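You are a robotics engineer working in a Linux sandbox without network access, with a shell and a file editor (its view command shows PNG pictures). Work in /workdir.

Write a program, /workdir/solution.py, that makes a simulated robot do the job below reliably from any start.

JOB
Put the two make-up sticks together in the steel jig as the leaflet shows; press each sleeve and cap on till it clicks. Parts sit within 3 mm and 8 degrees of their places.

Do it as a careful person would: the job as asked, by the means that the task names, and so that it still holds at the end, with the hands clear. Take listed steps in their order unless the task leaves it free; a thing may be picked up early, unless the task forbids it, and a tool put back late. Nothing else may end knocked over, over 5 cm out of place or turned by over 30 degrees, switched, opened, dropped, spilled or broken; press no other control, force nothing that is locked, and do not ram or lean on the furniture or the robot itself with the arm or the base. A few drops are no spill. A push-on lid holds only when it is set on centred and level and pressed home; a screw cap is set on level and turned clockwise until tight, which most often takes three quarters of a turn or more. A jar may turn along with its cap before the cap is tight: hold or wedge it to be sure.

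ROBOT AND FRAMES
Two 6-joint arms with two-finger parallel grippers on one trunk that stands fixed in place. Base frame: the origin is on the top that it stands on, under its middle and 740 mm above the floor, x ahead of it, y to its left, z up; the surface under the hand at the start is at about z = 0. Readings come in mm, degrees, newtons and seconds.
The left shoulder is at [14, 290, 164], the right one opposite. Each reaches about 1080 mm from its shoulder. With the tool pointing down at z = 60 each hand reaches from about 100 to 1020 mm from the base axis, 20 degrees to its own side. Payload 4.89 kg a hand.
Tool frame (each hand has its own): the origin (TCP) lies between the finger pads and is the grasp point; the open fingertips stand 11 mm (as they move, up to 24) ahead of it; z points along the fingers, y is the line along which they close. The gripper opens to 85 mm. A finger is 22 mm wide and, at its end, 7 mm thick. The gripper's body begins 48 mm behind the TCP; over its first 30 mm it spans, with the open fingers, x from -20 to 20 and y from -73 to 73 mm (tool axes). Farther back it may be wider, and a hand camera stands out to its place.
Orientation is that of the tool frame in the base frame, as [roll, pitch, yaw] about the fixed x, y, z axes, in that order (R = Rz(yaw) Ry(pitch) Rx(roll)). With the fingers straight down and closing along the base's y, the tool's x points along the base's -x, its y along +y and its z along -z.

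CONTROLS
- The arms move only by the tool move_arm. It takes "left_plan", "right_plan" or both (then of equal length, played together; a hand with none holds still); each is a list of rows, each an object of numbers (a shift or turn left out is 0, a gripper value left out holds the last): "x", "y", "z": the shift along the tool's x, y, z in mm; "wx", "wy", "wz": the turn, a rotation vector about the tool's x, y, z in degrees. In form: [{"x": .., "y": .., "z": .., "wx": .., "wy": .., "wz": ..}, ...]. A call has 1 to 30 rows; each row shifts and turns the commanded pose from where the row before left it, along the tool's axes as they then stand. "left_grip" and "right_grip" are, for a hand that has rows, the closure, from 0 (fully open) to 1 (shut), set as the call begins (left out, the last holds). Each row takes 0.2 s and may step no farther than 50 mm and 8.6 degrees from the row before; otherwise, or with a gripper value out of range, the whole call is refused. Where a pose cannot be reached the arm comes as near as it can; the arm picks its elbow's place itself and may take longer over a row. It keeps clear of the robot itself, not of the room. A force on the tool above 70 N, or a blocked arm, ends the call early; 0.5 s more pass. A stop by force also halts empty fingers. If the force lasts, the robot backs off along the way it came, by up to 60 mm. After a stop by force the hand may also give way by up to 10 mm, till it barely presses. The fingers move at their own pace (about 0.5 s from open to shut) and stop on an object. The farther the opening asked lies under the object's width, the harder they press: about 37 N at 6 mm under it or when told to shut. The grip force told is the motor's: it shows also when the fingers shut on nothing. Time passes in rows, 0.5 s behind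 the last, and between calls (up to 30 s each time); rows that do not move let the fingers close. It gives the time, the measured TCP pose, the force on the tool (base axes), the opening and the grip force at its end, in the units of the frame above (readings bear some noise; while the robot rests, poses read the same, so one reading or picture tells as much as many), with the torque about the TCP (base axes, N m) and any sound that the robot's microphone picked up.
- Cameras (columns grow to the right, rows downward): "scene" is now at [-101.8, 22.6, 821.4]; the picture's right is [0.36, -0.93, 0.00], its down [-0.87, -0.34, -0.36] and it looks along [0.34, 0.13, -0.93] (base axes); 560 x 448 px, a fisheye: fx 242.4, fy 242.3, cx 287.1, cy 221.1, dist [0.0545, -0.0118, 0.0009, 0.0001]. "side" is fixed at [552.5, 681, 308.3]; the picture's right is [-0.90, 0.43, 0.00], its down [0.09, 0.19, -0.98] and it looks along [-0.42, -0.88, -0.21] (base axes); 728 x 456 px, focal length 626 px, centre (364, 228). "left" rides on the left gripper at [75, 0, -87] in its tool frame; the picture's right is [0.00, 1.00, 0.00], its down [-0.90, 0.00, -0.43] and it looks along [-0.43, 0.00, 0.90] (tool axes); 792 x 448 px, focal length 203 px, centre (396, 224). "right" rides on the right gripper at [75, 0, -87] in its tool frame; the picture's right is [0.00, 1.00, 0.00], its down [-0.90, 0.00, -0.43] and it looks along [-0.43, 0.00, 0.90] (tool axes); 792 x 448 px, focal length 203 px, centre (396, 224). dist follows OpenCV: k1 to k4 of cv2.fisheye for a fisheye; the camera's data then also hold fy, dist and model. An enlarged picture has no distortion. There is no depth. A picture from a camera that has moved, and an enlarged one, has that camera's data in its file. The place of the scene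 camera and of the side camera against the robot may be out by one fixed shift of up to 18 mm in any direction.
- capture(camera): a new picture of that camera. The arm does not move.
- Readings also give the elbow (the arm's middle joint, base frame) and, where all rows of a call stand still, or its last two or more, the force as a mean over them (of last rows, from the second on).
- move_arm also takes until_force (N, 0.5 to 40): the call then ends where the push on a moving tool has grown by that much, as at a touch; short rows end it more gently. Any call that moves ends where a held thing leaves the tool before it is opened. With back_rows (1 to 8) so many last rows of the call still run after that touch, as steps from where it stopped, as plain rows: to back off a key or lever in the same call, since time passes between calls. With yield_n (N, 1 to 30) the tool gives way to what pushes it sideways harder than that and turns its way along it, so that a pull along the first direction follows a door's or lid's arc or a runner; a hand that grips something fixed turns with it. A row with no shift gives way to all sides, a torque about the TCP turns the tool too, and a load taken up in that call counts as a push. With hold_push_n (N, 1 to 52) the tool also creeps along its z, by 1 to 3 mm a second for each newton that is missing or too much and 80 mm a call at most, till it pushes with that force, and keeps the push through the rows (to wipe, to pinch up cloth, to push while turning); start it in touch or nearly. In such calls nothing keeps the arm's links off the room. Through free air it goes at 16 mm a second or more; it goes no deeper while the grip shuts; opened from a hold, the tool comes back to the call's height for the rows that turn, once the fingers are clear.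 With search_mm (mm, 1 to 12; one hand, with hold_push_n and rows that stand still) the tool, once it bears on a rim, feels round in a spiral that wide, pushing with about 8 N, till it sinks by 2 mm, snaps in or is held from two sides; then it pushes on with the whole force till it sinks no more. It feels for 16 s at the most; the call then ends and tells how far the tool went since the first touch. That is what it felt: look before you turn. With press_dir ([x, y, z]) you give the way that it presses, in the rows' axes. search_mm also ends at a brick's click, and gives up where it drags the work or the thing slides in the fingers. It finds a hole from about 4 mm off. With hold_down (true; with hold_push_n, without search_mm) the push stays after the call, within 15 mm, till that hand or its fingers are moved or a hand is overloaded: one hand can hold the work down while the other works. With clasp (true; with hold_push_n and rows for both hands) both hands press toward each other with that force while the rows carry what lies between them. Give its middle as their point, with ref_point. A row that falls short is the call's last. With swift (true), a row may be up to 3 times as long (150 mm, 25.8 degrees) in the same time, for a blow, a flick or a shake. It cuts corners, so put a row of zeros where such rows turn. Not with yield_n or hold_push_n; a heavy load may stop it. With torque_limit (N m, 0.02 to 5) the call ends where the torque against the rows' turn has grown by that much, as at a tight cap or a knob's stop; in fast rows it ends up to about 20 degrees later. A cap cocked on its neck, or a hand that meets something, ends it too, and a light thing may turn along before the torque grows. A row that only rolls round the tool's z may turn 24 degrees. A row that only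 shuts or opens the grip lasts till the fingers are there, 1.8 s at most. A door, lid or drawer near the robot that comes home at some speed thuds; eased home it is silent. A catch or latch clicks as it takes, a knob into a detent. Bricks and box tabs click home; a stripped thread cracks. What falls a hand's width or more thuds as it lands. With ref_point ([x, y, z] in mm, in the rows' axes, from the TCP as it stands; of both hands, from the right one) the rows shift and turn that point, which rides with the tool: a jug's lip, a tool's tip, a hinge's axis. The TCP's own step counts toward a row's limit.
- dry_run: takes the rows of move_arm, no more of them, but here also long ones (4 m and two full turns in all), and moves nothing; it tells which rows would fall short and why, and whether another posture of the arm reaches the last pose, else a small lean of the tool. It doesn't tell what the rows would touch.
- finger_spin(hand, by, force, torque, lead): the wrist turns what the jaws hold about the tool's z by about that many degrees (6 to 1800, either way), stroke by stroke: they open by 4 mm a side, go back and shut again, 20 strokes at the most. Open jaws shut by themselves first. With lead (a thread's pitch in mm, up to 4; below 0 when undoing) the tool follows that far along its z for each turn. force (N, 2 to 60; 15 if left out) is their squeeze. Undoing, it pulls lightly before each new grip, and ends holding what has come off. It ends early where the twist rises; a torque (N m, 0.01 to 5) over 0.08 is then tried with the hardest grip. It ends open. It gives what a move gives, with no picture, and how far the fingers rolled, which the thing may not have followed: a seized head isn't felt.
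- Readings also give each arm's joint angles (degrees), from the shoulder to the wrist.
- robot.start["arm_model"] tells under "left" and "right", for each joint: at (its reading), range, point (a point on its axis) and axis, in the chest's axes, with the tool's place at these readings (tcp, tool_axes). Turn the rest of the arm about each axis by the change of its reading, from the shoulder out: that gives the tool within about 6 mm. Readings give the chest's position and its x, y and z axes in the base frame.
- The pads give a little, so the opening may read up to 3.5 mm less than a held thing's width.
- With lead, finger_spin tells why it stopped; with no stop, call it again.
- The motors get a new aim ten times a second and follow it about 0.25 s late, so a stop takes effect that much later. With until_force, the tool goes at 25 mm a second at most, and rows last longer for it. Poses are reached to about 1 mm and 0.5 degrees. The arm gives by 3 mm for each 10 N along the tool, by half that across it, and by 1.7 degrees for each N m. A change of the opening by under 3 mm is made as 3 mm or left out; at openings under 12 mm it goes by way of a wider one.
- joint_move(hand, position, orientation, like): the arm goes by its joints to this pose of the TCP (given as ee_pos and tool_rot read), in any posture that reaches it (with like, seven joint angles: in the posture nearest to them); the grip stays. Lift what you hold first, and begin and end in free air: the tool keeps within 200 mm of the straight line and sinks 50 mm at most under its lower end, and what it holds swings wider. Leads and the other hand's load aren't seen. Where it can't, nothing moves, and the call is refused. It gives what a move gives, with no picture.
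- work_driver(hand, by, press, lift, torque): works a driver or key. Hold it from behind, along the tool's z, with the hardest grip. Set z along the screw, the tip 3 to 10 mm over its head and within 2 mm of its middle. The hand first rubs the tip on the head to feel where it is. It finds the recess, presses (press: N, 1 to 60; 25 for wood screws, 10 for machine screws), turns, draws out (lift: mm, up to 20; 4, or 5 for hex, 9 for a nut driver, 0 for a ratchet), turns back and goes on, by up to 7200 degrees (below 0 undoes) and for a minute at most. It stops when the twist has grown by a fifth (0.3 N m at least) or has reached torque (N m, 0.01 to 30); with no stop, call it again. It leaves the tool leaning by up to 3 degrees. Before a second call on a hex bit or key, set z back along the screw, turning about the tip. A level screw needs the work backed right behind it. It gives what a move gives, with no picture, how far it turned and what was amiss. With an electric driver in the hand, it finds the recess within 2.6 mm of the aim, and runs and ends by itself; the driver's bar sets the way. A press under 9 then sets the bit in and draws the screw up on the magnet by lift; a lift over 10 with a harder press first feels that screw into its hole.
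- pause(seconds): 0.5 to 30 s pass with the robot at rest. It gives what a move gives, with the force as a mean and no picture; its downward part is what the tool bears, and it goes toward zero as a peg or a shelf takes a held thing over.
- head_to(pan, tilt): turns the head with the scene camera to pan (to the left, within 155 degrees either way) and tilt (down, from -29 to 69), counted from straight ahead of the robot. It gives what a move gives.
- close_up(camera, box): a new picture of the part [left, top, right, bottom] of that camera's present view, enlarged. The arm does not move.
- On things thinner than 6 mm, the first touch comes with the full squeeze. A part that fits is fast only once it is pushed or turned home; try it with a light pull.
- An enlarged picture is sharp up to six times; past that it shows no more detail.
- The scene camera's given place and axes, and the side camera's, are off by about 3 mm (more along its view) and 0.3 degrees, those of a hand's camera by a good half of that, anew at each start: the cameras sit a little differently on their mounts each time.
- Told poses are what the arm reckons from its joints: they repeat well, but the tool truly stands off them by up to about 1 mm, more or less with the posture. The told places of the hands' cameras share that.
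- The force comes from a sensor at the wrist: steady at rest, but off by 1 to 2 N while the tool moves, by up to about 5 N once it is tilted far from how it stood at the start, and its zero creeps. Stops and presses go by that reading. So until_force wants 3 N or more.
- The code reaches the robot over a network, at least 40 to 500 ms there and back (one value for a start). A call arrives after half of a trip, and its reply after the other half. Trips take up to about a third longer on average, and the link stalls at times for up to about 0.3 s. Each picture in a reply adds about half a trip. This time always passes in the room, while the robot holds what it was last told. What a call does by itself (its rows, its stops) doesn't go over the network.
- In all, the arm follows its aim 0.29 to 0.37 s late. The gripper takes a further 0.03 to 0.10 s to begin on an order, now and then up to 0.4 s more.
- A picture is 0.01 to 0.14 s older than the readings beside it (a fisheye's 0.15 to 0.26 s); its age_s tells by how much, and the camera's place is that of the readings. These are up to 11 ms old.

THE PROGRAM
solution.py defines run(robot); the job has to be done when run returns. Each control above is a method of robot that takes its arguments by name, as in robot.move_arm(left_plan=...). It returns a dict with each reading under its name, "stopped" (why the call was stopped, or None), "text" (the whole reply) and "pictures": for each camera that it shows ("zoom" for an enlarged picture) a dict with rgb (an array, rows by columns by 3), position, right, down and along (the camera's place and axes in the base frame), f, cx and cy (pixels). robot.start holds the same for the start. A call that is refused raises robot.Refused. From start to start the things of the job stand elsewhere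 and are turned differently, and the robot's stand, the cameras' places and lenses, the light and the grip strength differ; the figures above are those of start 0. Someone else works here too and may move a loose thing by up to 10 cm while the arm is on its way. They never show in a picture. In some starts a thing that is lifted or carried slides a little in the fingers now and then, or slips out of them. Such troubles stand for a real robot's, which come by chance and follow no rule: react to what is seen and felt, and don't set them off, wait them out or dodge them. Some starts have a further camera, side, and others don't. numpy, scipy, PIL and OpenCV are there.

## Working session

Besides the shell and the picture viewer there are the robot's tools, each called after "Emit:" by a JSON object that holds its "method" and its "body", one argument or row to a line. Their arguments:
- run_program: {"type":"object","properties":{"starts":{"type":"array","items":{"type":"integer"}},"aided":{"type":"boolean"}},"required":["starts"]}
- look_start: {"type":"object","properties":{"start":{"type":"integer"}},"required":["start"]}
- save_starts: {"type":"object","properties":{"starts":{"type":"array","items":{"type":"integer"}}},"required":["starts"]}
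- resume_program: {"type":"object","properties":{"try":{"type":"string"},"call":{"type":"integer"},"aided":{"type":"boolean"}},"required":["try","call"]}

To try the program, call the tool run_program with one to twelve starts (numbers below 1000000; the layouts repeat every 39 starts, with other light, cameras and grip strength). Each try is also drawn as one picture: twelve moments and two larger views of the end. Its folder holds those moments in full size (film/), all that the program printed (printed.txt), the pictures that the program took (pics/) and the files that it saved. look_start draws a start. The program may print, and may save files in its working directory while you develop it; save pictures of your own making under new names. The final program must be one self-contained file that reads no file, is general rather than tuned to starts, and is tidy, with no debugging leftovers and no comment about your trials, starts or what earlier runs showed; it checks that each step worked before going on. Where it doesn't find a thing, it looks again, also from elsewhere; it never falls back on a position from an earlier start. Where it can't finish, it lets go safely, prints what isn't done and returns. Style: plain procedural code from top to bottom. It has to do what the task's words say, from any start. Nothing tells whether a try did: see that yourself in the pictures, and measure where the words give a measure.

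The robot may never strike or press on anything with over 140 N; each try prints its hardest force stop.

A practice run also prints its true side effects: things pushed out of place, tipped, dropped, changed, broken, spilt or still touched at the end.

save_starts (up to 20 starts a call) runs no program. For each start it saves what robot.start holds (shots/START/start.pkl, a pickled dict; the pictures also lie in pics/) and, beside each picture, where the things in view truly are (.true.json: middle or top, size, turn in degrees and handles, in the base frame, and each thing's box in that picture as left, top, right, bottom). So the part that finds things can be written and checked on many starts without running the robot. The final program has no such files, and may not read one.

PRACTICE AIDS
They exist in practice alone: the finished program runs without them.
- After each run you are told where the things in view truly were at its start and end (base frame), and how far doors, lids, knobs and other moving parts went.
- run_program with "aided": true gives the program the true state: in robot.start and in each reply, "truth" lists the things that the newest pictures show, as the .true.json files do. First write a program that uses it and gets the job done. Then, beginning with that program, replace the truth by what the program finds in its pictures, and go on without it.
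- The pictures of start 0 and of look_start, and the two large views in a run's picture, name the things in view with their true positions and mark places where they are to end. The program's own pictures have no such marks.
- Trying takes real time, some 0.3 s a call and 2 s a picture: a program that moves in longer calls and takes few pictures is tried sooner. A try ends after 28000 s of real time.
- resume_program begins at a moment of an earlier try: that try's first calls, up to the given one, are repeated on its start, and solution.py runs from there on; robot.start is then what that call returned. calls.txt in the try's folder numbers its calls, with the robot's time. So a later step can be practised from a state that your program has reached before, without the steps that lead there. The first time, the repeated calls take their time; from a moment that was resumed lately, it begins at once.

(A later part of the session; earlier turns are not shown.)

```bash
cd /workdir; ls; cat build.sh; cat src/a_head.py
```

```text
build.sh
dev_collect.py
dv.py
exp.py
lib.py
mont.py
pics
runs
shots
solution.py
src
start0
truth_tab.py
truth_tab.txt
#!/bin/bash
cd /workdir; cat src/[a-y]_*.py "$@" > solution.py; python3 -c "import ast;ast.parse(open('solution.py').read())"
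"""Put the two make-up sticks together in the steel jig.

Lengths are in mm and places in the base frame. A part's pose is its centre and
the unit vector along its axis toward the end that has to be up in the stick.
"""
from types import SimpleNamespace as Record

import cv2
import numpy as np
from scipy import ndimage
from scipy.spatial.transform import Rotation

UP = np.array([0.0, 0.0, 1.0])
HANDS = {"left": 1, "right": -1}

# ---------------------------------------------------------------- the things

BOARD_HALF, BOARD_TOP = np.array([140.0, 280.0]), 8.0
JIG_HALF, JIG_TOP, POCKET_FLOOR = np.array([28.0, 65.0]), 28.0, 20.0
JIG_ON_BOARD = np.array([-30.0, 0.0])
NESTS = []
NEST_TOP = 14.0
LEAFLET_LEAN = np.radians(36.0)
WALL_AHEAD, WALL_RIGHT = 410.0, 638.0  # from the board's middle

PARTS = {
    "black base": Record(kind="base", stick="black", colour="black", radius=13.0, length=20.0),
    "pink base": Record(kind="base", stick="pink", colour="pink", radius=16.8, length=20.0),
    "foundation refill": Record(kind="refill", stick="black", colour="brown", radius=9.0, length=56.0),
    "blush refill": Record(kind="refill", stick="pink", colour="red", radius=12.3, length=48.0),
    "slim sleeve": Record(kind="sleeve", stick="black", colour="gold", radius=10.8, length=43.0),
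    "wide sleeve": Record(kind="sleeve", stick="pink", colour="gold", radius=14.4, length=35.0),
    "black cap": Record(kind="cap", stick="black", colour="black", radius=13.0, length=50.0),
    "pink cap": Record(kind="cap", stick="pink", colour="pink", radius=16.8, length=42.0),
}
```

```bash
cd /workdir; cat src/b_arm.py src/c_cam.py
```

```text
# ---------------------------------------------------------------- geometry


def unit(v):
    v = np.asarray(v, float)
    return v / np.maximum(np.linalg.norm(v, axis=-1, keepdims=True), 1e-9)


def dot(a, b):
    return np.sum(a * b, axis=-1)


def level(azimuth):
    """Horizontal unit vectors at these azimuths (radians)."""
    return np.stack([np.cos(azimuth), np.sin(azimuth), np.zeros_like(azimuth)], -1)


def square_to(axis):
    """Two unit vectors square to the axis and to each other; the first is level."""
    first = np.cross(UP, axis)
    first = unit(first) if np.linalg.norm(first) > 1e-3 else np.array([0.0, 1.0, 0.0])
    return first, np.cross(axis, first)


def tool_axes(z, x):
    """The tool's axes (as columns) with its fingers along z and its camera toward x."""
    z = unit(z)
    y = unit(np.cross(z, x))
    return np.stack([np.cross(y, z), y, np.broadcast_to(z, y.shape)], -1)


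def tilt_of(axis):
    return float(np.degrees(np.arccos(np.clip(axis[2], -1, 1))))


def on_board(job, points):
    """Base-frame places in the board's own axes."""
    return (np.asarray(points)[..., :2] - job.board) @ job.board_axes


def from_board(job, xy, z):
    xy = job.board + np.asarray(xy) @ job.board_axes.T
    return np.concatenate([xy, np.full(xy.shape[:-1] + (1,), z)], -1)


# ---------------------------------------------------------------- the arms

UPPER_ARM, FOREARM, WRIST_ASIDE, WRIST_AHEAD, TOOL_LENGTH = 425.0, 392.0, 134.0, 100.0, 242.0
JOINT_LOW = np.radians([-165, -90, 8, -60, 20, -170])
JOINT_HIGH = np.radians([165, 107, 160, 268, 160, 170])
CAMERA_AT = np.array([75.0, 0.0, -87.0])


def joints_for(job, hand, p, R):
    """Joint angles (elbow up) for tool poses, and whether each pose is within reach."""
    side = HANDS[hand]
    z = R[..., 2]
    wrist = p - TOOL_LENGTH * z - job.shoulder[hand]
    span = np.hypot(wrist[..., 0], wrist[..., 1])
    pan = np.arctan2(wrist[..., 1], wrist[..., 0]) + side * np.arcsin(np.minimum(WRIST_ASIDE / span, 1))
    ahead, across = level(pan), level(pan + np.pi / 2)
    link = unit(np.cross(z, across))
    out = dot(wrist - WRIST_AHEAD * link, ahead)
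    up = wrist[..., 2] - WRIST_AHEAD * link[..., 2]
    bend = (out ** 2 + up ** 2 - UPPER_ARM ** 2 - FOREARM ** 2) / (2 * UPPER_ARM * FOREARM)
    elbow = np.arccos(np.clip(bend, -1, 1))
    lift = np.arctan2(out, up) - np.arctan2(FOREARM * np.sin(elbow), UPPER_ARM + FOREARM * np.cos(elbow))
    pitch = lift + elbow + np.arctan2(link[..., 2], dot(link, ahead))
    swing = np.pi / 2 + np.arcsin(np.clip(side * dot(z, across), -1, 1))
    roll = -side * np.arctan2(dot(np.cross(R[..., 0], link), z), -dot(R[..., 0], link))
    q = np.stack([-side * pan, lift, elbow, pitch, swing, roll], -1)
    return q, (span > WRIST_ASIDE + 35) & np.all((q > JOINT_LOW) & (q < JOINT_HIGH), -1)


def arm_at(job, hand, q):
    """The tool's pose at these joint angles, and the links as (from, to, radius)."""
    side = HANDS[hand]
    pan, lift, elbow, pitch, swing, roll = (q[..., i, None] for i in range(6))
    ahead, across = level(-side * pan[..., 0]), level(np.pi / 2 - side * pan[..., 0])
    inward = -side * across
    shoulder = job.shoulder[hand] + 0 * ahead
    joint = shoulder + UPPER_ARM * (np.sin(lift) * ahead + np.cos(lift) * UP)
    wrist = joint + FOREARM * (np.sin(lift + elbow) * ahead + np.cos(lift + elbow) * UP)
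    link = np.cos(pitch - lift - elbow) * ahead + np.sin(pitch - lift - elbow) * UP
    z = np.sin(swing) * np.cross(across, link) + np.cos(swing) * inward
    x = -np.cos(roll) * link + side * np.sin(roll) * np.cross(z, link)
    corner = wrist + WRIST_ASIDE * inward
    centre = corner + WRIST_AHEAD * link
    links = [(shoulder, shoulder + 145 * inward, 64),
             (shoulder + 138 * inward, joint + 138 * inward, 54),
             (joint, joint + 145 * inward, 64),
             (joint, wrist, 48),
             (wrist - 15 * inward, corner, 46),
             (corner - 15 * link, centre, 46),
             (centre - 15 * z, centre + 110 * z, 42)]
    return centre + TOOL_LENGTH * z, np.stack([x, np.cross(z, x), z], -1), links


def tool_pose(job, hand):
    return (np.array(job.now[hand + "_ee_pos"], float),
            Rotation.from_euler("xyz", job.now[hand + "_tool_rot"], degrees=True).as_matrix())


def present_joints(job, hand):
    return np.radians(np.delete(job.now[hand + "_joint angles"], 2))


def tip_reach(opening):
    """How far the fingertips stand ahead of the TCP at this opening."""
    return float(np.interp(opening, [17, 25, 34, 42, 51, 68, 85], [24.7, 24.4, 23.5, 22.5, 21.1, 17.2, 11.3]))


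def gripper_balls(opening):
    """The gripper as balls (x, y, z, radius) in the tool frame; the fingertips are points."""
    tip, gap = tip_reach(opening), opening / 2
    balls = [(0, 0, -62, 22), (0, 0, -115, 40), (79, 0, -98, 24), (50, 0, -112, 14),
             (-44, 0, -90, 21), (-44, 0, -112, 21)]
    for s in (-1, 1):
        balls += [(x, s * (gap + y), tip, 0) for x in (-11, -4, 4, 11) for y in (0, 7)]
        balls += [(x, s * (gap + y), tip - z, 0) for x in (-11, 11) for y in (0, 7) for z in (8, 16, 26, 37)]
        balls += [(x, s * (gap + 14), tip - z, 0) for x in (-7, 7) for z in (9, 22, 34)]
        for t in (0.0, 0.33, 0.66, 1.0):
            y, z = (1 - t) * (gap + 23) + t * 61, (1 - t) * (tip - 50) - t * 80
            balls += [(x, s * y, z, 10) for x in (-9, 9)]
        balls += [(x, s * (gap + 5), tip - 47, 8) for x in (-12, 12)] + [(0, s * 24, -80, 22)]
    return np.array(balls, float)


def spread_balls(links):
    """Balls along capsules: their centres and radii."""
    t = np.linspace(0, 1, 6)[:, None]
    centres = [a[..., None, :] * (1 - t) + b[..., None, :] * t for a, b, _ in links]
    return np.concatenate(centres, -2), np.repeat([r for _, _, r in links], len(t))


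# ---------------------------------------------------------------- room to move


def to_capsule(points, a, b, radius):
    t = np.clip(dot(points - a, b - a) / dot(b - a, b - a), 0, 1)
    return np.linalg.norm(points - a - t[..., None] * (b - a), axis=-1) - radius


def to_cylinder(points, centre, axis, radius, length):
    along = (points - centre) @ axis
    out = np.sqrt(np.maximum(dot(points - centre, points - centre) - along ** 2, 0)) - radius
    beyond = np.abs(along) - length / 2
    return np.hypot(np.maximum(out, 0), np.maximum(beyond, 0)) + np.minimum(np.maximum(out, beyond), 0)


def to_block(xy, z, half, top):
    out = np.abs(xy) - half
    a, b, c = out[..., 0], out[..., 1], z - top
    outside = np.sqrt(np.maximum(a, 0) ** 2 + np.maximum(b, 0) ** 2 + np.maximum(c, 0) ** 2)
    return outside + np.minimum(np.maximum(np.maximum(a, b), c), 0)


def to_furniture(job, points):
    """Distance to what parts can rest on: table, board, nests and jig."""
    xy, z = on_board(job, points), points[..., 2]
    gap = np.minimum(z, to_block(xy, z, BOARD_HALF, BOARD_TOP))
    gap = np.minimum(gap, to_block(xy - JIG_ON_BOARD, z, JIG_HALF, JIG_TOP))
    gap = np.minimum(gap, to_block(xy - JIG_ON_BOARD, z, JIG_HALF + 7, NEST_TOP))
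    for x, y, half in NESTS:
        gap = np.minimum(gap, to_block(xy - (x, y), z, half, NEST_TOP))
    return gap


def to_backdrop(job, points):
    """Distance to the walls and to the space behind the board in which the leaning leaflet stands."""
    xy, z = on_board(job, points), points[..., 2]
    before = (BOARD_HALF[0] + 8 - xy[..., 0]) * np.cos(LEAFLET_LEAN) + z * np.sin(LEAFLET_LEAN)
    leaflet = np.maximum(np.maximum(before, z - 270), np.abs(xy[..., 1]) - BOARD_HALF[1])
    return np.minimum(leaflet, np.minimum(WALL_AHEAD - xy[..., 0], xy[..., 1] + WALL_RIGHT))


def to_stands(job, points):
    """Distance to the mast of the head and to the feet of the arms."""
    gap = np.minimum(to_cylinder(points, np.array([0.0, 0, 48]), UP, 48, 96),
                     to_capsule(points, np.array([-50.0, 0, 85]), np.array([45.0, 0, 85]), 30))
    gap = np.minimum(gap, to_capsule(points, np.array([0.0, 0, 90]), np.array([-160.0, 0, 800]), 24))
    for shoulder in job.shoulder.values():
        gap = np.minimum(gap, to_cylinder(points, shoulder * (1, 1, 0), UP, 76, 50))
        gap = np.minimum(gap, to_cylinder(points, shoulder * (1, 1, 0), UP, 64, 460))
    return gap


def to_parts(job, points, skip=None):
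    gap = np.full(points.shape[:-1], np.inf)
    for name, (centre, axis) in job.poses.items():
        if name != skip:
            gap = np.minimum(gap, to_cylinder(points, centre, axis, PARTS[name].radius, PARTS[name].length))
    return gap


def room_at(job, hand, p, R, opening, skip=None):
    """How much room (mm) the arm has to spare at each tool pose; below zero where it does not fit."""
    p, R = np.reshape(p, (-1, 3)), np.reshape(R, (-1, 3, 3))
    q, reached = joints_for(job, hand, p, R)
    room = np.full(len(p), -99.0)
    if not reached.any():
        return room
    balls = gripper_balls(opening)
    tool = p[reached, None] + balls[:, :3] @ R[reached].transpose(0, 2, 1)
    bulk = balls[:, 3] > 0
    links = arm_at(job, hand, q[reached])[2]
    arm, radii = spread_balls(links[2:])
    points = np.concatenate([tool[:, bulk], arm], 1)
    radii = np.concatenate([balls[bulk, 3], radii + 8])
    gap = np.minimum(to_backdrop(job, points), to_stands(job, points) - 10)
    gap = np.minimum(gap, np.minimum(to_parts(job, points, skip), to_furniture(job, points)) - 5)
    other = next(h for h in HANDS if h != hand)
    other_p, other_R, other_links = arm_at(job, other, present_joints(job, other))
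    for a, b, radius in other_links + [(other_p - 90 * other_R[:, 2], other_p - 50 * other_R[:, 2], 100)]:
        gap = np.minimum(gap, to_capsule(points, a, b, radius + 15))
    outer = np.r_[0:bulk.sum(), len(radii) - 12:len(radii)]
    for a, b, radius in links[:2]:
        gap[:, outer] = np.minimum(gap[:, outer], to_capsule(points[:, outer], a[:, None], b[:, None], radius + 10))
    tips = tool[:, ~bulk]
    tip_gap = np.minimum(to_parts(job, tips, skip) - 2, np.minimum(to_backdrop(job, tips), to_stands(job, tips) - 8))
    above = to_furniture(job, tips).min(1) - 1.5
    spare = np.minimum((gap - radii).min(1), tip_gap.min(1))
    room[reached] = np.where(above < 0, np.minimum(above, spare), spare)
    return room


# ---------------------------------------------------------------- moving


def call(job, control, **arguments):
    """Call a control that gives readings, and keep them along with what was heard."""
    job.now = getattr(job.robot, control)(**arguments)
    job.heard += [line for line in job.now["text"].splitlines() if line.startswith("heard")]
    return job.now


def rows_through(p, R, places, turns):
    rows = []
    for next_p, next_R in zip(places, turns):
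        shift = R.T @ (next_p - p)
        turn = Rotation.from_matrix(R.T @ next_R).as_rotvec(degrees=True)
        rows.append(dict(zip(("x", "y", "z", "wx", "wy", "wz"), map(float, (*shift, *turn)))))
        p, R = next_p, next_R
    return rows


def play(job, hand, rows, **options):
    """Run the rows; True if nothing stopped them."""
    for i in range(0, len(rows), 30):
        if call(job, "move_arm", **{hand + "_plan": rows[i:i + 30]}, **options)["stopped"]:
            return False
    return True


def slide(job, hand, p, R=None, step=25.0, **options):
    """Move the tool in a straight line; True if nothing stopped it."""
    from_p, from_R = tool_pose(job, hand)
    turn = Rotation.from_matrix(from_R.T @ (from_R if R is None else R)).as_rotvec()
    count = int(np.ceil(max(np.linalg.norm(p - from_p) / step, np.degrees(np.linalg.norm(turn)) / 6, 1)))
    t = np.arange(1, count + 1)[:, None] / count
    turns = from_R @ Rotation.from_rotvec(t * turn).as_matrix()
    return play(job, hand, rows_through(from_p, from_R, from_p + t * (p - from_p), turns), **options)


def set_opening(job, hand, opening):
    play(job, hand, [{}], **{hand + "_grip": float(np.clip(1 - opening / 85, 0, 1))})
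    return job.now[hand + "_width"]


def joint_path(job, hand, stations):
    """Tool poses, a row apart, along straight joint moves through the stations."""
    path = []
    for a, b in zip(stations, stations[1:]):
        p, R, _ = arm_at(job, hand, np.linspace(a, b, 21))
        turns = Rotation.from_matrix(R[:-1].transpose(0, 2, 1) @ R[1:]).magnitude()
        fastest = max(np.linalg.norm(np.diff(p, axis=0), axis=1).max() / 40, np.degrees(turns.max()) / 7.5)
        path.append(np.linspace(a, b, int(np.ceil(20 * fastest)) + 2)[1:])
    return arm_at(job, hand, np.concatenate(path))[:2]


def find_path(job, hand, p, R):
    """A clear path from where the tool is to this pose, by higher ways if the direct one is not clear."""
    from_p, from_R = tool_pose(job, hand)
    start = present_joints(job, hand)
    goal, reached = joints_for(job, hand, p, R)
    if not reached:
        return None
    ways = [[]]
    for rise in (50, 120):
        ways.append([joints_for(job, hand, from_p + rise * UP, from_R)[0], joints_for(job, hand, p + rise * UP, R)[0]])
    middle = job.shoulder[hand] * (1, 0.4, 0) + (260, 0, 260)
    dice = np.random.default_rng(0)
    for shift in dice.uniform(-1, 1, (24, 3)) * (110, 220, 110):
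        station = joints_for(job, hand, middle + shift, tool_axes(-UP, [-1.0, 0, 0]))[0]
        station[5] = dice.choice([start[5], goal[5], (start[5] + goal[5]) / 2])
        ways.append([station])
    opening = job.now[hand + "_width"]
    ends = room_at(job, hand, [from_p, p], [from_R, R], opening, job.held)
    for way in ways:
        places, turns = joint_path(job, hand, [start, *way, goal])
        low = min(from_p[2], p[2], 140) - 6
        if places[:, 2].min() > low and room_at(job, hand, places, turns, opening, job.held).min() > min(ends.min() - 2, 5):
            return places, turns
    return None


def travel(job, hand, p, R):
    """Take the tool through free air to this pose; True if it got there."""
    path = find_path(job, hand, p, R)
    if path is None or not play(job, hand, rows_through(*tool_pose(job, hand), *path)):
        return False
    now_p, now_R = tool_pose(job, hand)
    return np.linalg.norm(now_p - p) < 5 and Rotation.from_matrix(now_R.T @ R).magnitude() < 0.04


def park(job, hand):
    """Raise the hand to where it is out of the other's way and overlooks the table."""
    p, R = np.array([380.0, 236.0 * HANDS[hand], 600.0]), tool_axes(-UP, [-1.0, 0.0, 0.0])
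    return np.linalg.norm(tool_pose(job, hand)[0] - p) < 5 or travel(job, hand, p, R)


# ---------------------------------------------------------------- cameras


def project(view, points):
    """Pixel places (column, row) of points in a pinhole picture."""
    d = np.asarray(points) - view["position"]
    depth = np.maximum(d @ view["along"], 1.0)
    return np.stack([view["cx"] - 0.5 + view["f"] * (d @ view["right"]) / depth,
                     view["cy"] - 0.5 + view["f"] * (d @ view["down"]) / depth], -1)


def rays(view, pixels):
    x = (np.asarray(pixels, float) + 0.5 - (view["cx"], view["cy"])) / view["f"]
    return unit(view["along"] + x[..., :1] * view["right"] + x[..., 1:] * view["down"])


def at_height(view, pixels, z):
    """The points at height z that these pixels show."""
    ray = rays(view, pixels)
    return view["position"] + ray * ((z - view["position"][2]) / np.minimum(ray[..., 2:], -1e-3))


def hand_view(job, hand):
    """The hand camera's data as the tool now stands."""
    p, R = tool_pose(job, hand)
    return dict(job.robot.start["pictures"][hand], position=p + R @ CAMERA_AT, right=R[:, 1],
                down=R @ (-0.903, 0, -0.429), along=R @ (-0.429, 0, 0.903))


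def enlarge(job, hand, box):
    height, width = job.robot.start["pictures"][hand]["rgb"].shape[:2]
    box = np.clip(np.round(box), 0, [width, height] * 2)
    return job.robot.close_up(camera=hand, box=[int(v) for v in box])["pictures"]["zoom"]


def close_view(job, hand, point, half):
    """An enlarged picture that shows everything within `half` mm of the point."""
    view = hand_view(job, hand)
    ray = point - view["position"]
    reach = half * view["f"] * np.linalg.norm(ray) / (ray @ view["along"]) ** 2
    middle = project(view, point)
    return enlarge(job, hand, np.r_[middle - reach, middle + reach])


def table_view(job, hand):
    """An enlarged picture of this hand's half of the table."""
    near = 35 - job.board[0]
    corners = [from_board(job, (x, HANDS[hand] * y), z)
               for x in (near, BOARD_HALF[0] + 25) for y in (-130, 470) for z in (0, 56)]
    pixels = project(hand_view(job, hand), corners)
    return enlarge(job, hand, np.r_[pixels.min(0), pixels.max(0)])
```

```bash
cd /workdir; cat dv.py mont.py dev_collect.py; cat truth_tab.txt | head -50
```

```text
import json, numpy as np, cv2
from PIL import Image
np.set_printoptions(precision=2, suppress=True, linewidth=200)
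def load(f):
    c=json.load(open(f[:-4]+'.json'))
    for k in ('position','right','down','along'): c[k]=np.array(c[k])
    c['rgb']=np.array(Image.open(f).convert('RGB')); return c
def bp(c,uv,ax,val):
    uv=np.array(uv,float)
    d=c['along']+(uv[...,:1]-c['cx'])/c['f']*c['right']+(uv[...,1:]-c['cy'])/c['f']*c['down']
    t=(val-c['position'][ax])/d[...,ax]
    return c['position']+t[...,None]*d
def ortho(c,x0,y0,half,z,ppm):
    n=int(2*half*ppm); g=(np.arange(n)+0.5)/ppm-half
    X,Y=np.meshgrid(x0-g,y0-g,indexing='ij')
    d=np.stack([X,Y,np.full_like(X,z)],-1)-c['position']
    w=d@c['along']
    return cv2.remap(c['rgb'],(c['cx']+c['f']*(d@c['right'])/w-0.5).astype('f4'),(c['cy']+c['f']*(d@c['down'])/w-0.5).astype('f4'),cv2.INTER_LINEAR)
def fish_ortho(c,x0,y0,hx,hy,z,ppm):
    gx=(np.arange(int(2*hx*ppm))+0.5)/ppm-hx; gy=(np.arange(int(2*hy*ppm))+0.5)/ppm-hy
    X,Y=np.meshgrid(x0-gx,y0-gy,indexing='ij')
    d=np.stack([X,Y,np.full_like(X,z)],-1)-c['position']
    a,b,w=d@c['right'],d@c['down'],d@c['along']
    r=np.hypot(a,b); t=np.arctan2(r,w); k=c['dist']
    td=t*(1+k[0]*t**2+k[1]*t**4+k[2]*t**6+k[3]*t**8)
    return cv2.remap(c['rgb'],(c['cx']+c['f']*td*a/r-0.5).astype('f4'),(c['cy']+c['fy']*td*b/r-0.5).astype('f4'),cv2.INTER_LINEAR)
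import sys
from PIL import Image, ImageDraw
def mont(fs,out,cols=3,w=None,label=True):
    ims=[Image.open(f).convert('RGB') if isinstance(f,str) else Image.fromarray(f) for f in fs]
    if w: ims=[i.resize((w,int(i.height*w/i.width)),Image.LANCZOS) for i in ims]
    W=max(i.width for i in ims);H=max(i.height for i in ims)
    rows=(len(ims)+cols-1)//cols
    M=Image.new('RGB',(W*cols,H*rows))
    for k,i in enumerate(ims):
        if label and isinstance(fs[k],str): ImageDraw.Draw(i).text((2,2),'/'.join(fs[k].split('/')[-3:]).replace('/pics',''),fill=(255,255,0))
        M.paste(i,((k%cols)*W,(k//cols)*H))
    M.save(out)
if __name__=='__main__':
    mont(sys.argv[4:],sys.argv[1],int(sys.argv[2]),int(sys.argv[3]) or None)

import json
def run(robot):
    st=robot.start
    job=Record(robot=robot,now=st,heard=[],poses={},held=None,board=np.array([316.,-105]),board_axes=np.eye(2),
      shoulder={h:np.array(st["chest position"])+st["arm_model"][h]["point"][0] for h in HANDS})
    T={t["name"]:t for t in st["truth"]}
    for h in HANDS:
        p,R=tool_pose(job,h); slide(job,h,np.r_[p[:2],400.],step=40)
    for h in HANDS:
        if not park(job,h): print("park failed",h)
    log=[]
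    for h in HANDS:
        r=robot.capture(camera=h); T.update({t["name"]:t for t in r["truth"]})
    job.board=np.array(T["blue work board"]["centre"][:2])
    for h in HANDS:
        table_view(job,h); log.append(("survey",h))
    rng=np.random.default_rng(int(abs(st["left_ee_pos"][0]*10)))
    names=[n for n in T if any(k in n for k in("base","refill","sleeve","cap"))]
    names.sort(key=lambda n:-T[n]["centre"][1])
    cur="left"
    for n in names:
        c=np.array(T[n]["centre"])
        lying=T[n]["tilt"]>60
        for h in (("left","right") if c[1]>0 else ("right","left")):
            az=rng.uniform(0,7,200); sl=np.radians(rng.choice([30,45],200) if lying else np.zeros(200))
            z=-np.cos(sl)[:,None]*UP+np.sin(sl)[:,None]*level(az)
            R=tool_axes(z,level(az)); P=c-z*(75 if lying else 85)
            ok=np.flatnonzero(room_at(job,h,P,R,50)>3)
            if len(ok): break
        else: print("no look",n); continue
        if h!=cur: park(job,cur); cur=h
        i=ok[0]
        set_opening(job,h,50)
        if not travel(job,h,P[i],R[i]): print("travel failed",n,job.now["stopped"],tool_pose(job,h)[0],P[i]); continue
        close_view(job,h,c,50); log.append((n,1,h,job.now[h+"_ee_pos"],job.now[h+"_tool_rot"]))
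    json.dump(dict(log=log,T=T),open("log.json","w"))
== start 0 ['scene', 'right', 'left', 'side'] L [551.4, 104.5, 253.8] R [462.7, -427.6, 315.6] [21.3, 68.8] [0.1, 0.1, 164.1]
   black stick cap      [410.0, 48.0, 21.0] [26.0, 26.0, 50.0] yaw 116.0 tilt 90 [8.0, 34.0] 
   black twist base     [282.0, 174.0, 18.0] [26.0, 26.0, 20.0] yaw 121.0 tilt 0 [8.0, 28.0] 
   blue work board      [316.0, -105.0, 7.0] [560.0, 280.0, 14.0] yaw -90.0 tilt 0 [0.0, 14.0] 
   blush refill         [192.0, -193.0, 32.0] [25.0, 25.0, 48.0] yaw 95.0 tilt 0 [8.0, 56.0] 
   foundation refill    [314.0, 240.0, 28.0] [18.0, 18.0, 56.0] yaw -88.0 tilt 0 [0.0, 56.0] 
   pink stick cap       [209.0, -354.0, 25.0] [34.0, 34.0, 42.0] yaw -117.0 tilt 90 [8.0, 42.0] 
   pink twist base      [371.0, -437.0, 10.0] [34.0, 34.0, 20.0] yaw -48.0 tilt 0 [0.0, 20.0] 
   slim gold sleeve     [436.0, 129.0, 19.0] [22.0, 22.0, 43.0] yaw 160.0 tilt 90 [8.0, 30.0] 
   steel jig            [286.0, -105.0, 18.0] [130.0, 56.0, 20.0] yaw -90.0 tilt 0 [8.0, 28.0] 
   stick leaflet        [597.0, -154.0, 133.0] [420.0, 193.0, 265.0] yaw -94.0 tilt 0 [0.0, 265.0] 
   wide gold sleeve     [223.0, -258.0, 26.0] [29.0, 29.0, 35.0] yaw -112.0 tilt 0 [8.0, 43.0] 
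== start 1 ['scene', 'right', 'left', 'side'] L [549.0, 383.2, 342.4] R [554.8, -80.7, 259.2] [-0.1, 68.8] [-0.0, 0.0, 163.9]
   black stick cap      [396.0, 117.0, 21.0] [26.0, 26.0, 50.0] yaw -75.0 tilt 90 [8.0, 34.0] 
   black twist base     [293.0, 99.0, 18.0] [26.0, 26.0, 20.0] yaw 178.0 tilt 0 [8.0, 28.0] 
   blue work board      [316.0, -5.0, 7.0] [560.0, 280.0, 14.0] yaw -90.0 tilt 0 [0.0, 14.0] 
   blush refill         [429.0, -39.0, 32.0] [25.0, 25.0, 48.0] yaw 48.0 tilt 0 [8.0, 56.0] 
   foundation refill    [395.0, 59.0, 36.0] [18.0, 18.0, 56.0] yaw 153.0 tilt 0 [8.0, 64.0] 
   pink stick cap       [441.0, 21.0, 25.0] [34.0, 34.0, 42.0] yaw 117.0 tilt 90 [8.0, 42.0] 
   pink twist base      [268.0, -272.0, 18.0] [34.0, 34.0, 20.0] yaw -26.0 tilt 0 [8.0, 28.0] 
   slim gold sleeve     [397.0, 241.0, 19.0] [22.0, 22.0, 43.0] yaw -176.0 tilt 90 [8.0, 30.0] 
   steel jig            [286.0, -5.0, 18.0] [130.0, 56.0, 20.0] yaw -90.0 tilt 0 [8.0, 28.0] 
   stick leaflet        [595.0, -12.0, 133.0] [420.0, 193.0, 265.0] yaw -85.0 tilt 0 [0.0, 265.0] 
   wide gold sleeve     [227.0, 169.0, 26.0] [29.0, 29.0, 35.0] yaw -115.0 tilt 0 [8.0, 43.0] 
== start 2 ['scene', 'right', 'left', 'side'] L [556.0, 382.8, 342.8] R [538.8, -156.5, 356.9] [0.9, 68.8] [0.1, -0.1, 163.9]
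   black stick cap      [392.0, 74.0, 21.0] [26.0, 26.0, 50.0] yaw -179.0 tilt 90 [7.0, 36.0] 
   black twist base     [240.0, 262.0, 18.0] [26.0, 26.0, 20.0] yaw -52.0 tilt 0 [8.0, 28.0] 
   blush refill         [93.0, -81.0, 12.0] [25.0, 25.0, 48.0] yaw 91.0 tilt 90 [-5.0, 29.0] 
   foundation refill    [314.0, 131.0, 36.0] [18.0, 18.0, 56.0] yaw -176.0 tilt 0 [8.0, 64.0] 
   pink stick cap       [249.0, -157.0, 25.0] [34.0, 34.0, 42.0] yaw 155.0 tilt 90 [2.0, 47.0] 
   pink twist base      [365.0, -102.0, 18.0] [34.0, 34.0, 20.0] yaw -124.0 tilt 0 [8.0, 28.0] 
   slim gold sleeve     [259.0, 205.0, 19.0] [22.0, 22.0, 43.0] yaw 106.0 tilt 90 [7.0, 31.0] 
   stick leaflet        [543.0, 47.0, 133.0] [420.0, 193.0, 265.0] yaw -89.0 tilt 0 [0.0, 265.0] 
   wide gold sleeve     [256.0, -220.0, 26.0] [29.0, 29.0, 35.0] yaw -170.0 tilt 0 [8.0, 43.0] 
== start 3 ['scene', 'right', 'left', 'side'] L [482.9, 285.8, 330.8] R [517.6, -217.0, 331.4] [-25.9, 58.0] [-0.0, -0.0, 163.9]
   black stick cap      [200.0, 344.0, 18.0] [26.0, 26.0, 50.0] yaw -27.0 tilt 101 [-5.0, 40.0] 
   black twist base     [299.0, 357.0, 10.0] [26.0, 26.0, 20.0] yaw 176.0 tilt 0 [0.0, 20.0] 
   blush refill         [344.0, -120.0, 32.0] [25.0, 25.0, 48.0] yaw -138.0 tilt 0 [8.0, 56.0] 
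   foundation refill    [157.0, 81.0, 36.0] [18.0, 18.0, 56.0] yaw 99.0 tilt 0 [8.0, 64.0] 
   pink stick cap       [142.0, -220.0, 25.0] [34.0, 34.0, 42.0] yaw 154.0 tilt 90 [6.0, 43.0] 
   pink twist base      [380.0, -32.0, 18.0] [34.0, 34.0, 20.0] yaw 116.0 tilt 0 [8.0, 28.0] 
   slim gold sleeve     [130.0, -79.0, 19.0] [22.0, 22.0, 43.0] yaw -125.0 tilt 90 [7.0, 31.0] 
   stick leaflet        [535.0, 40.0, 133.0] [420.0, 193.0, 265.0] yaw -93.0 tilt 0 [0.0, 265.0] 
   wide gold sleeve     [259.0, -218.0, 26.0] [29.0, 29.0, 35.0] yaw -122.0 tilt 0 [8.0, 43.0] 
== start 4 ['scene', 'right', 'left', 'side'] L [588.3, 295.8, 311.1] R [559.7, -243.1, 338.1] [-19.7, 52.1] [-0.1, 0.0, 163.9]
   black stick cap      [157.0, 95.0, 17.0] [26.0, 26.0, 50.0] yaw -152.0 tilt 100 [-3.0, 38.0] 
   black twist base     [222.0, 240.0, 10.0] [26.0, 26.0, 20.0] yaw 150.0 tilt 0 [0.0, 20.0] 
   blue work board      [316.0, -105.0, 7.0] [560.0, 280.0, 14.0] yaw -90.0 tilt 0 [0.0, 14.0] 
   blush refill         [345.0, -367.0, 32.0] [25.0, 25.0, 48.0] yaw -118.0 tilt 0 [8.0, 56.0] 
   foundation refill    [368.0, -36.0, 36.0] [18.0, 18.0, 56.0] yaw -72.0 tilt 0 [8.0, 64.0] 
```

```bash
cd /workdir; ls runs runs/010_start4 runs/010_start4/pics; python3 mont.py pics/m.png 2 0 runs/010_start4/pics/00[0-9]*_left.png runs/010_start4/pics/00[0-9]*_right.png $(ls runs/010_start4/pics/*zoom.png | head -2)
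```

```text
runs:
003_start0
004_start0
005_start0
006_start0
007_start0
008_start0
009_start16
009_start3
009_start8
010_start12
010_start14
010_start19
010_start2
010_start21
010_start22
010_start27
010_start30
010_start36
010_start4

runs/010_start4:
calls.txt
film
film.png
log.json
pics
printed.txt
solution.py

runs/010_start4/pics:
000_left.json
000_left.png
000_right.json
000_right.png
000_scene.json
000_scene.png
000_side.json
000_side.png
006_left.json
006_left.png
007_right.json
007_right.png
008_zoom.json
008_zoom.png
009_zoom.json
009_zoom.png
013_zoom.json
013_zoom.png
017_zoom.json
017_zoom.png
021_zoom.json
021_zoom.png
026_zoom.json
026_zoom.png
031_zoom.json
031_zoom.png
037_zoom.json
037_zoom.png
040_zoom.json
040_zoom.png
044_zoom.json
044_zoom.png
```

View /workdir/pics/m.png

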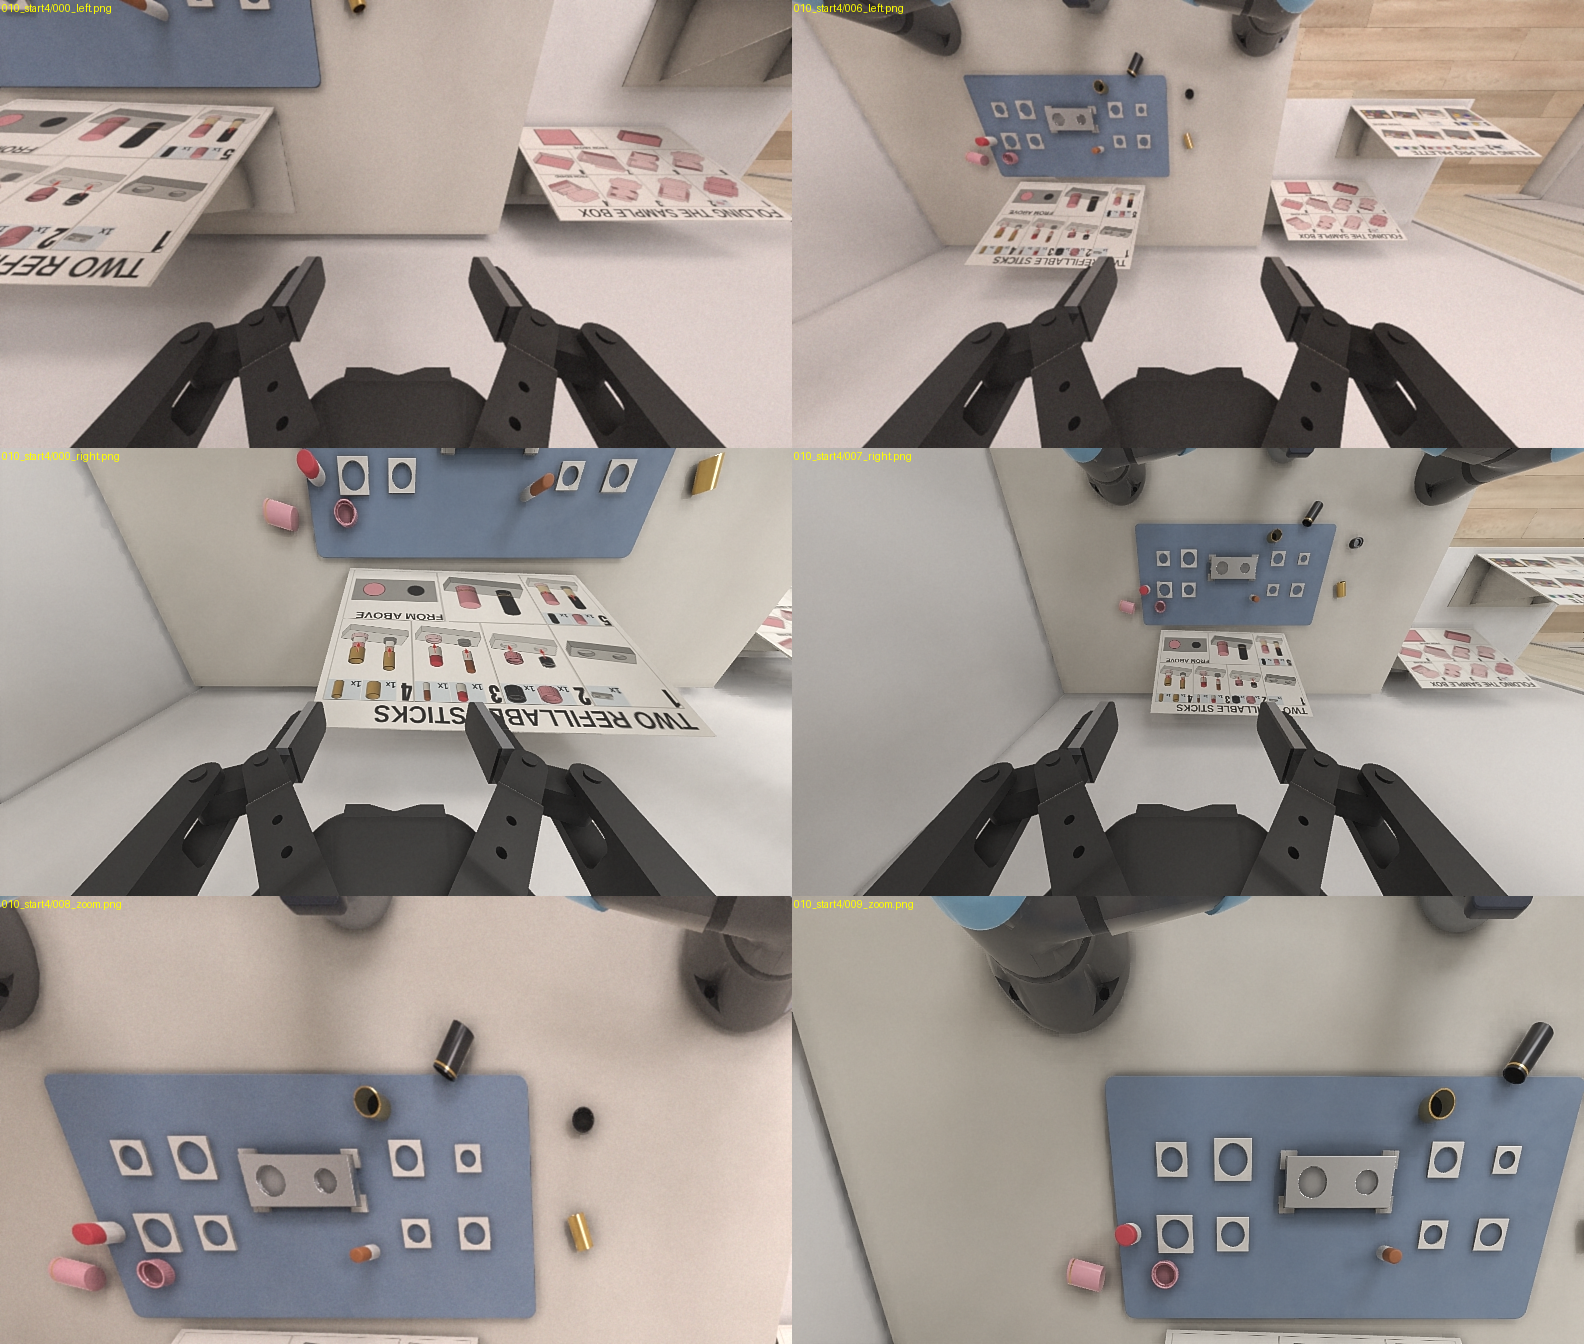

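```bash
cd /workdir; python3 mont.py pics/m.png 4 480 $(ls runs/010_start4/pics/*zoom.png | tail -n +3) $(ls runs/010_start12/pics/*zoom.png | tail -n +3)  $(ls runs/010_start21/pics/*zoom.png | tail -n +3)  $(ls runs/010_start36/pics/*zoom.png | tail -n +3)
```

```text
(no output)
```

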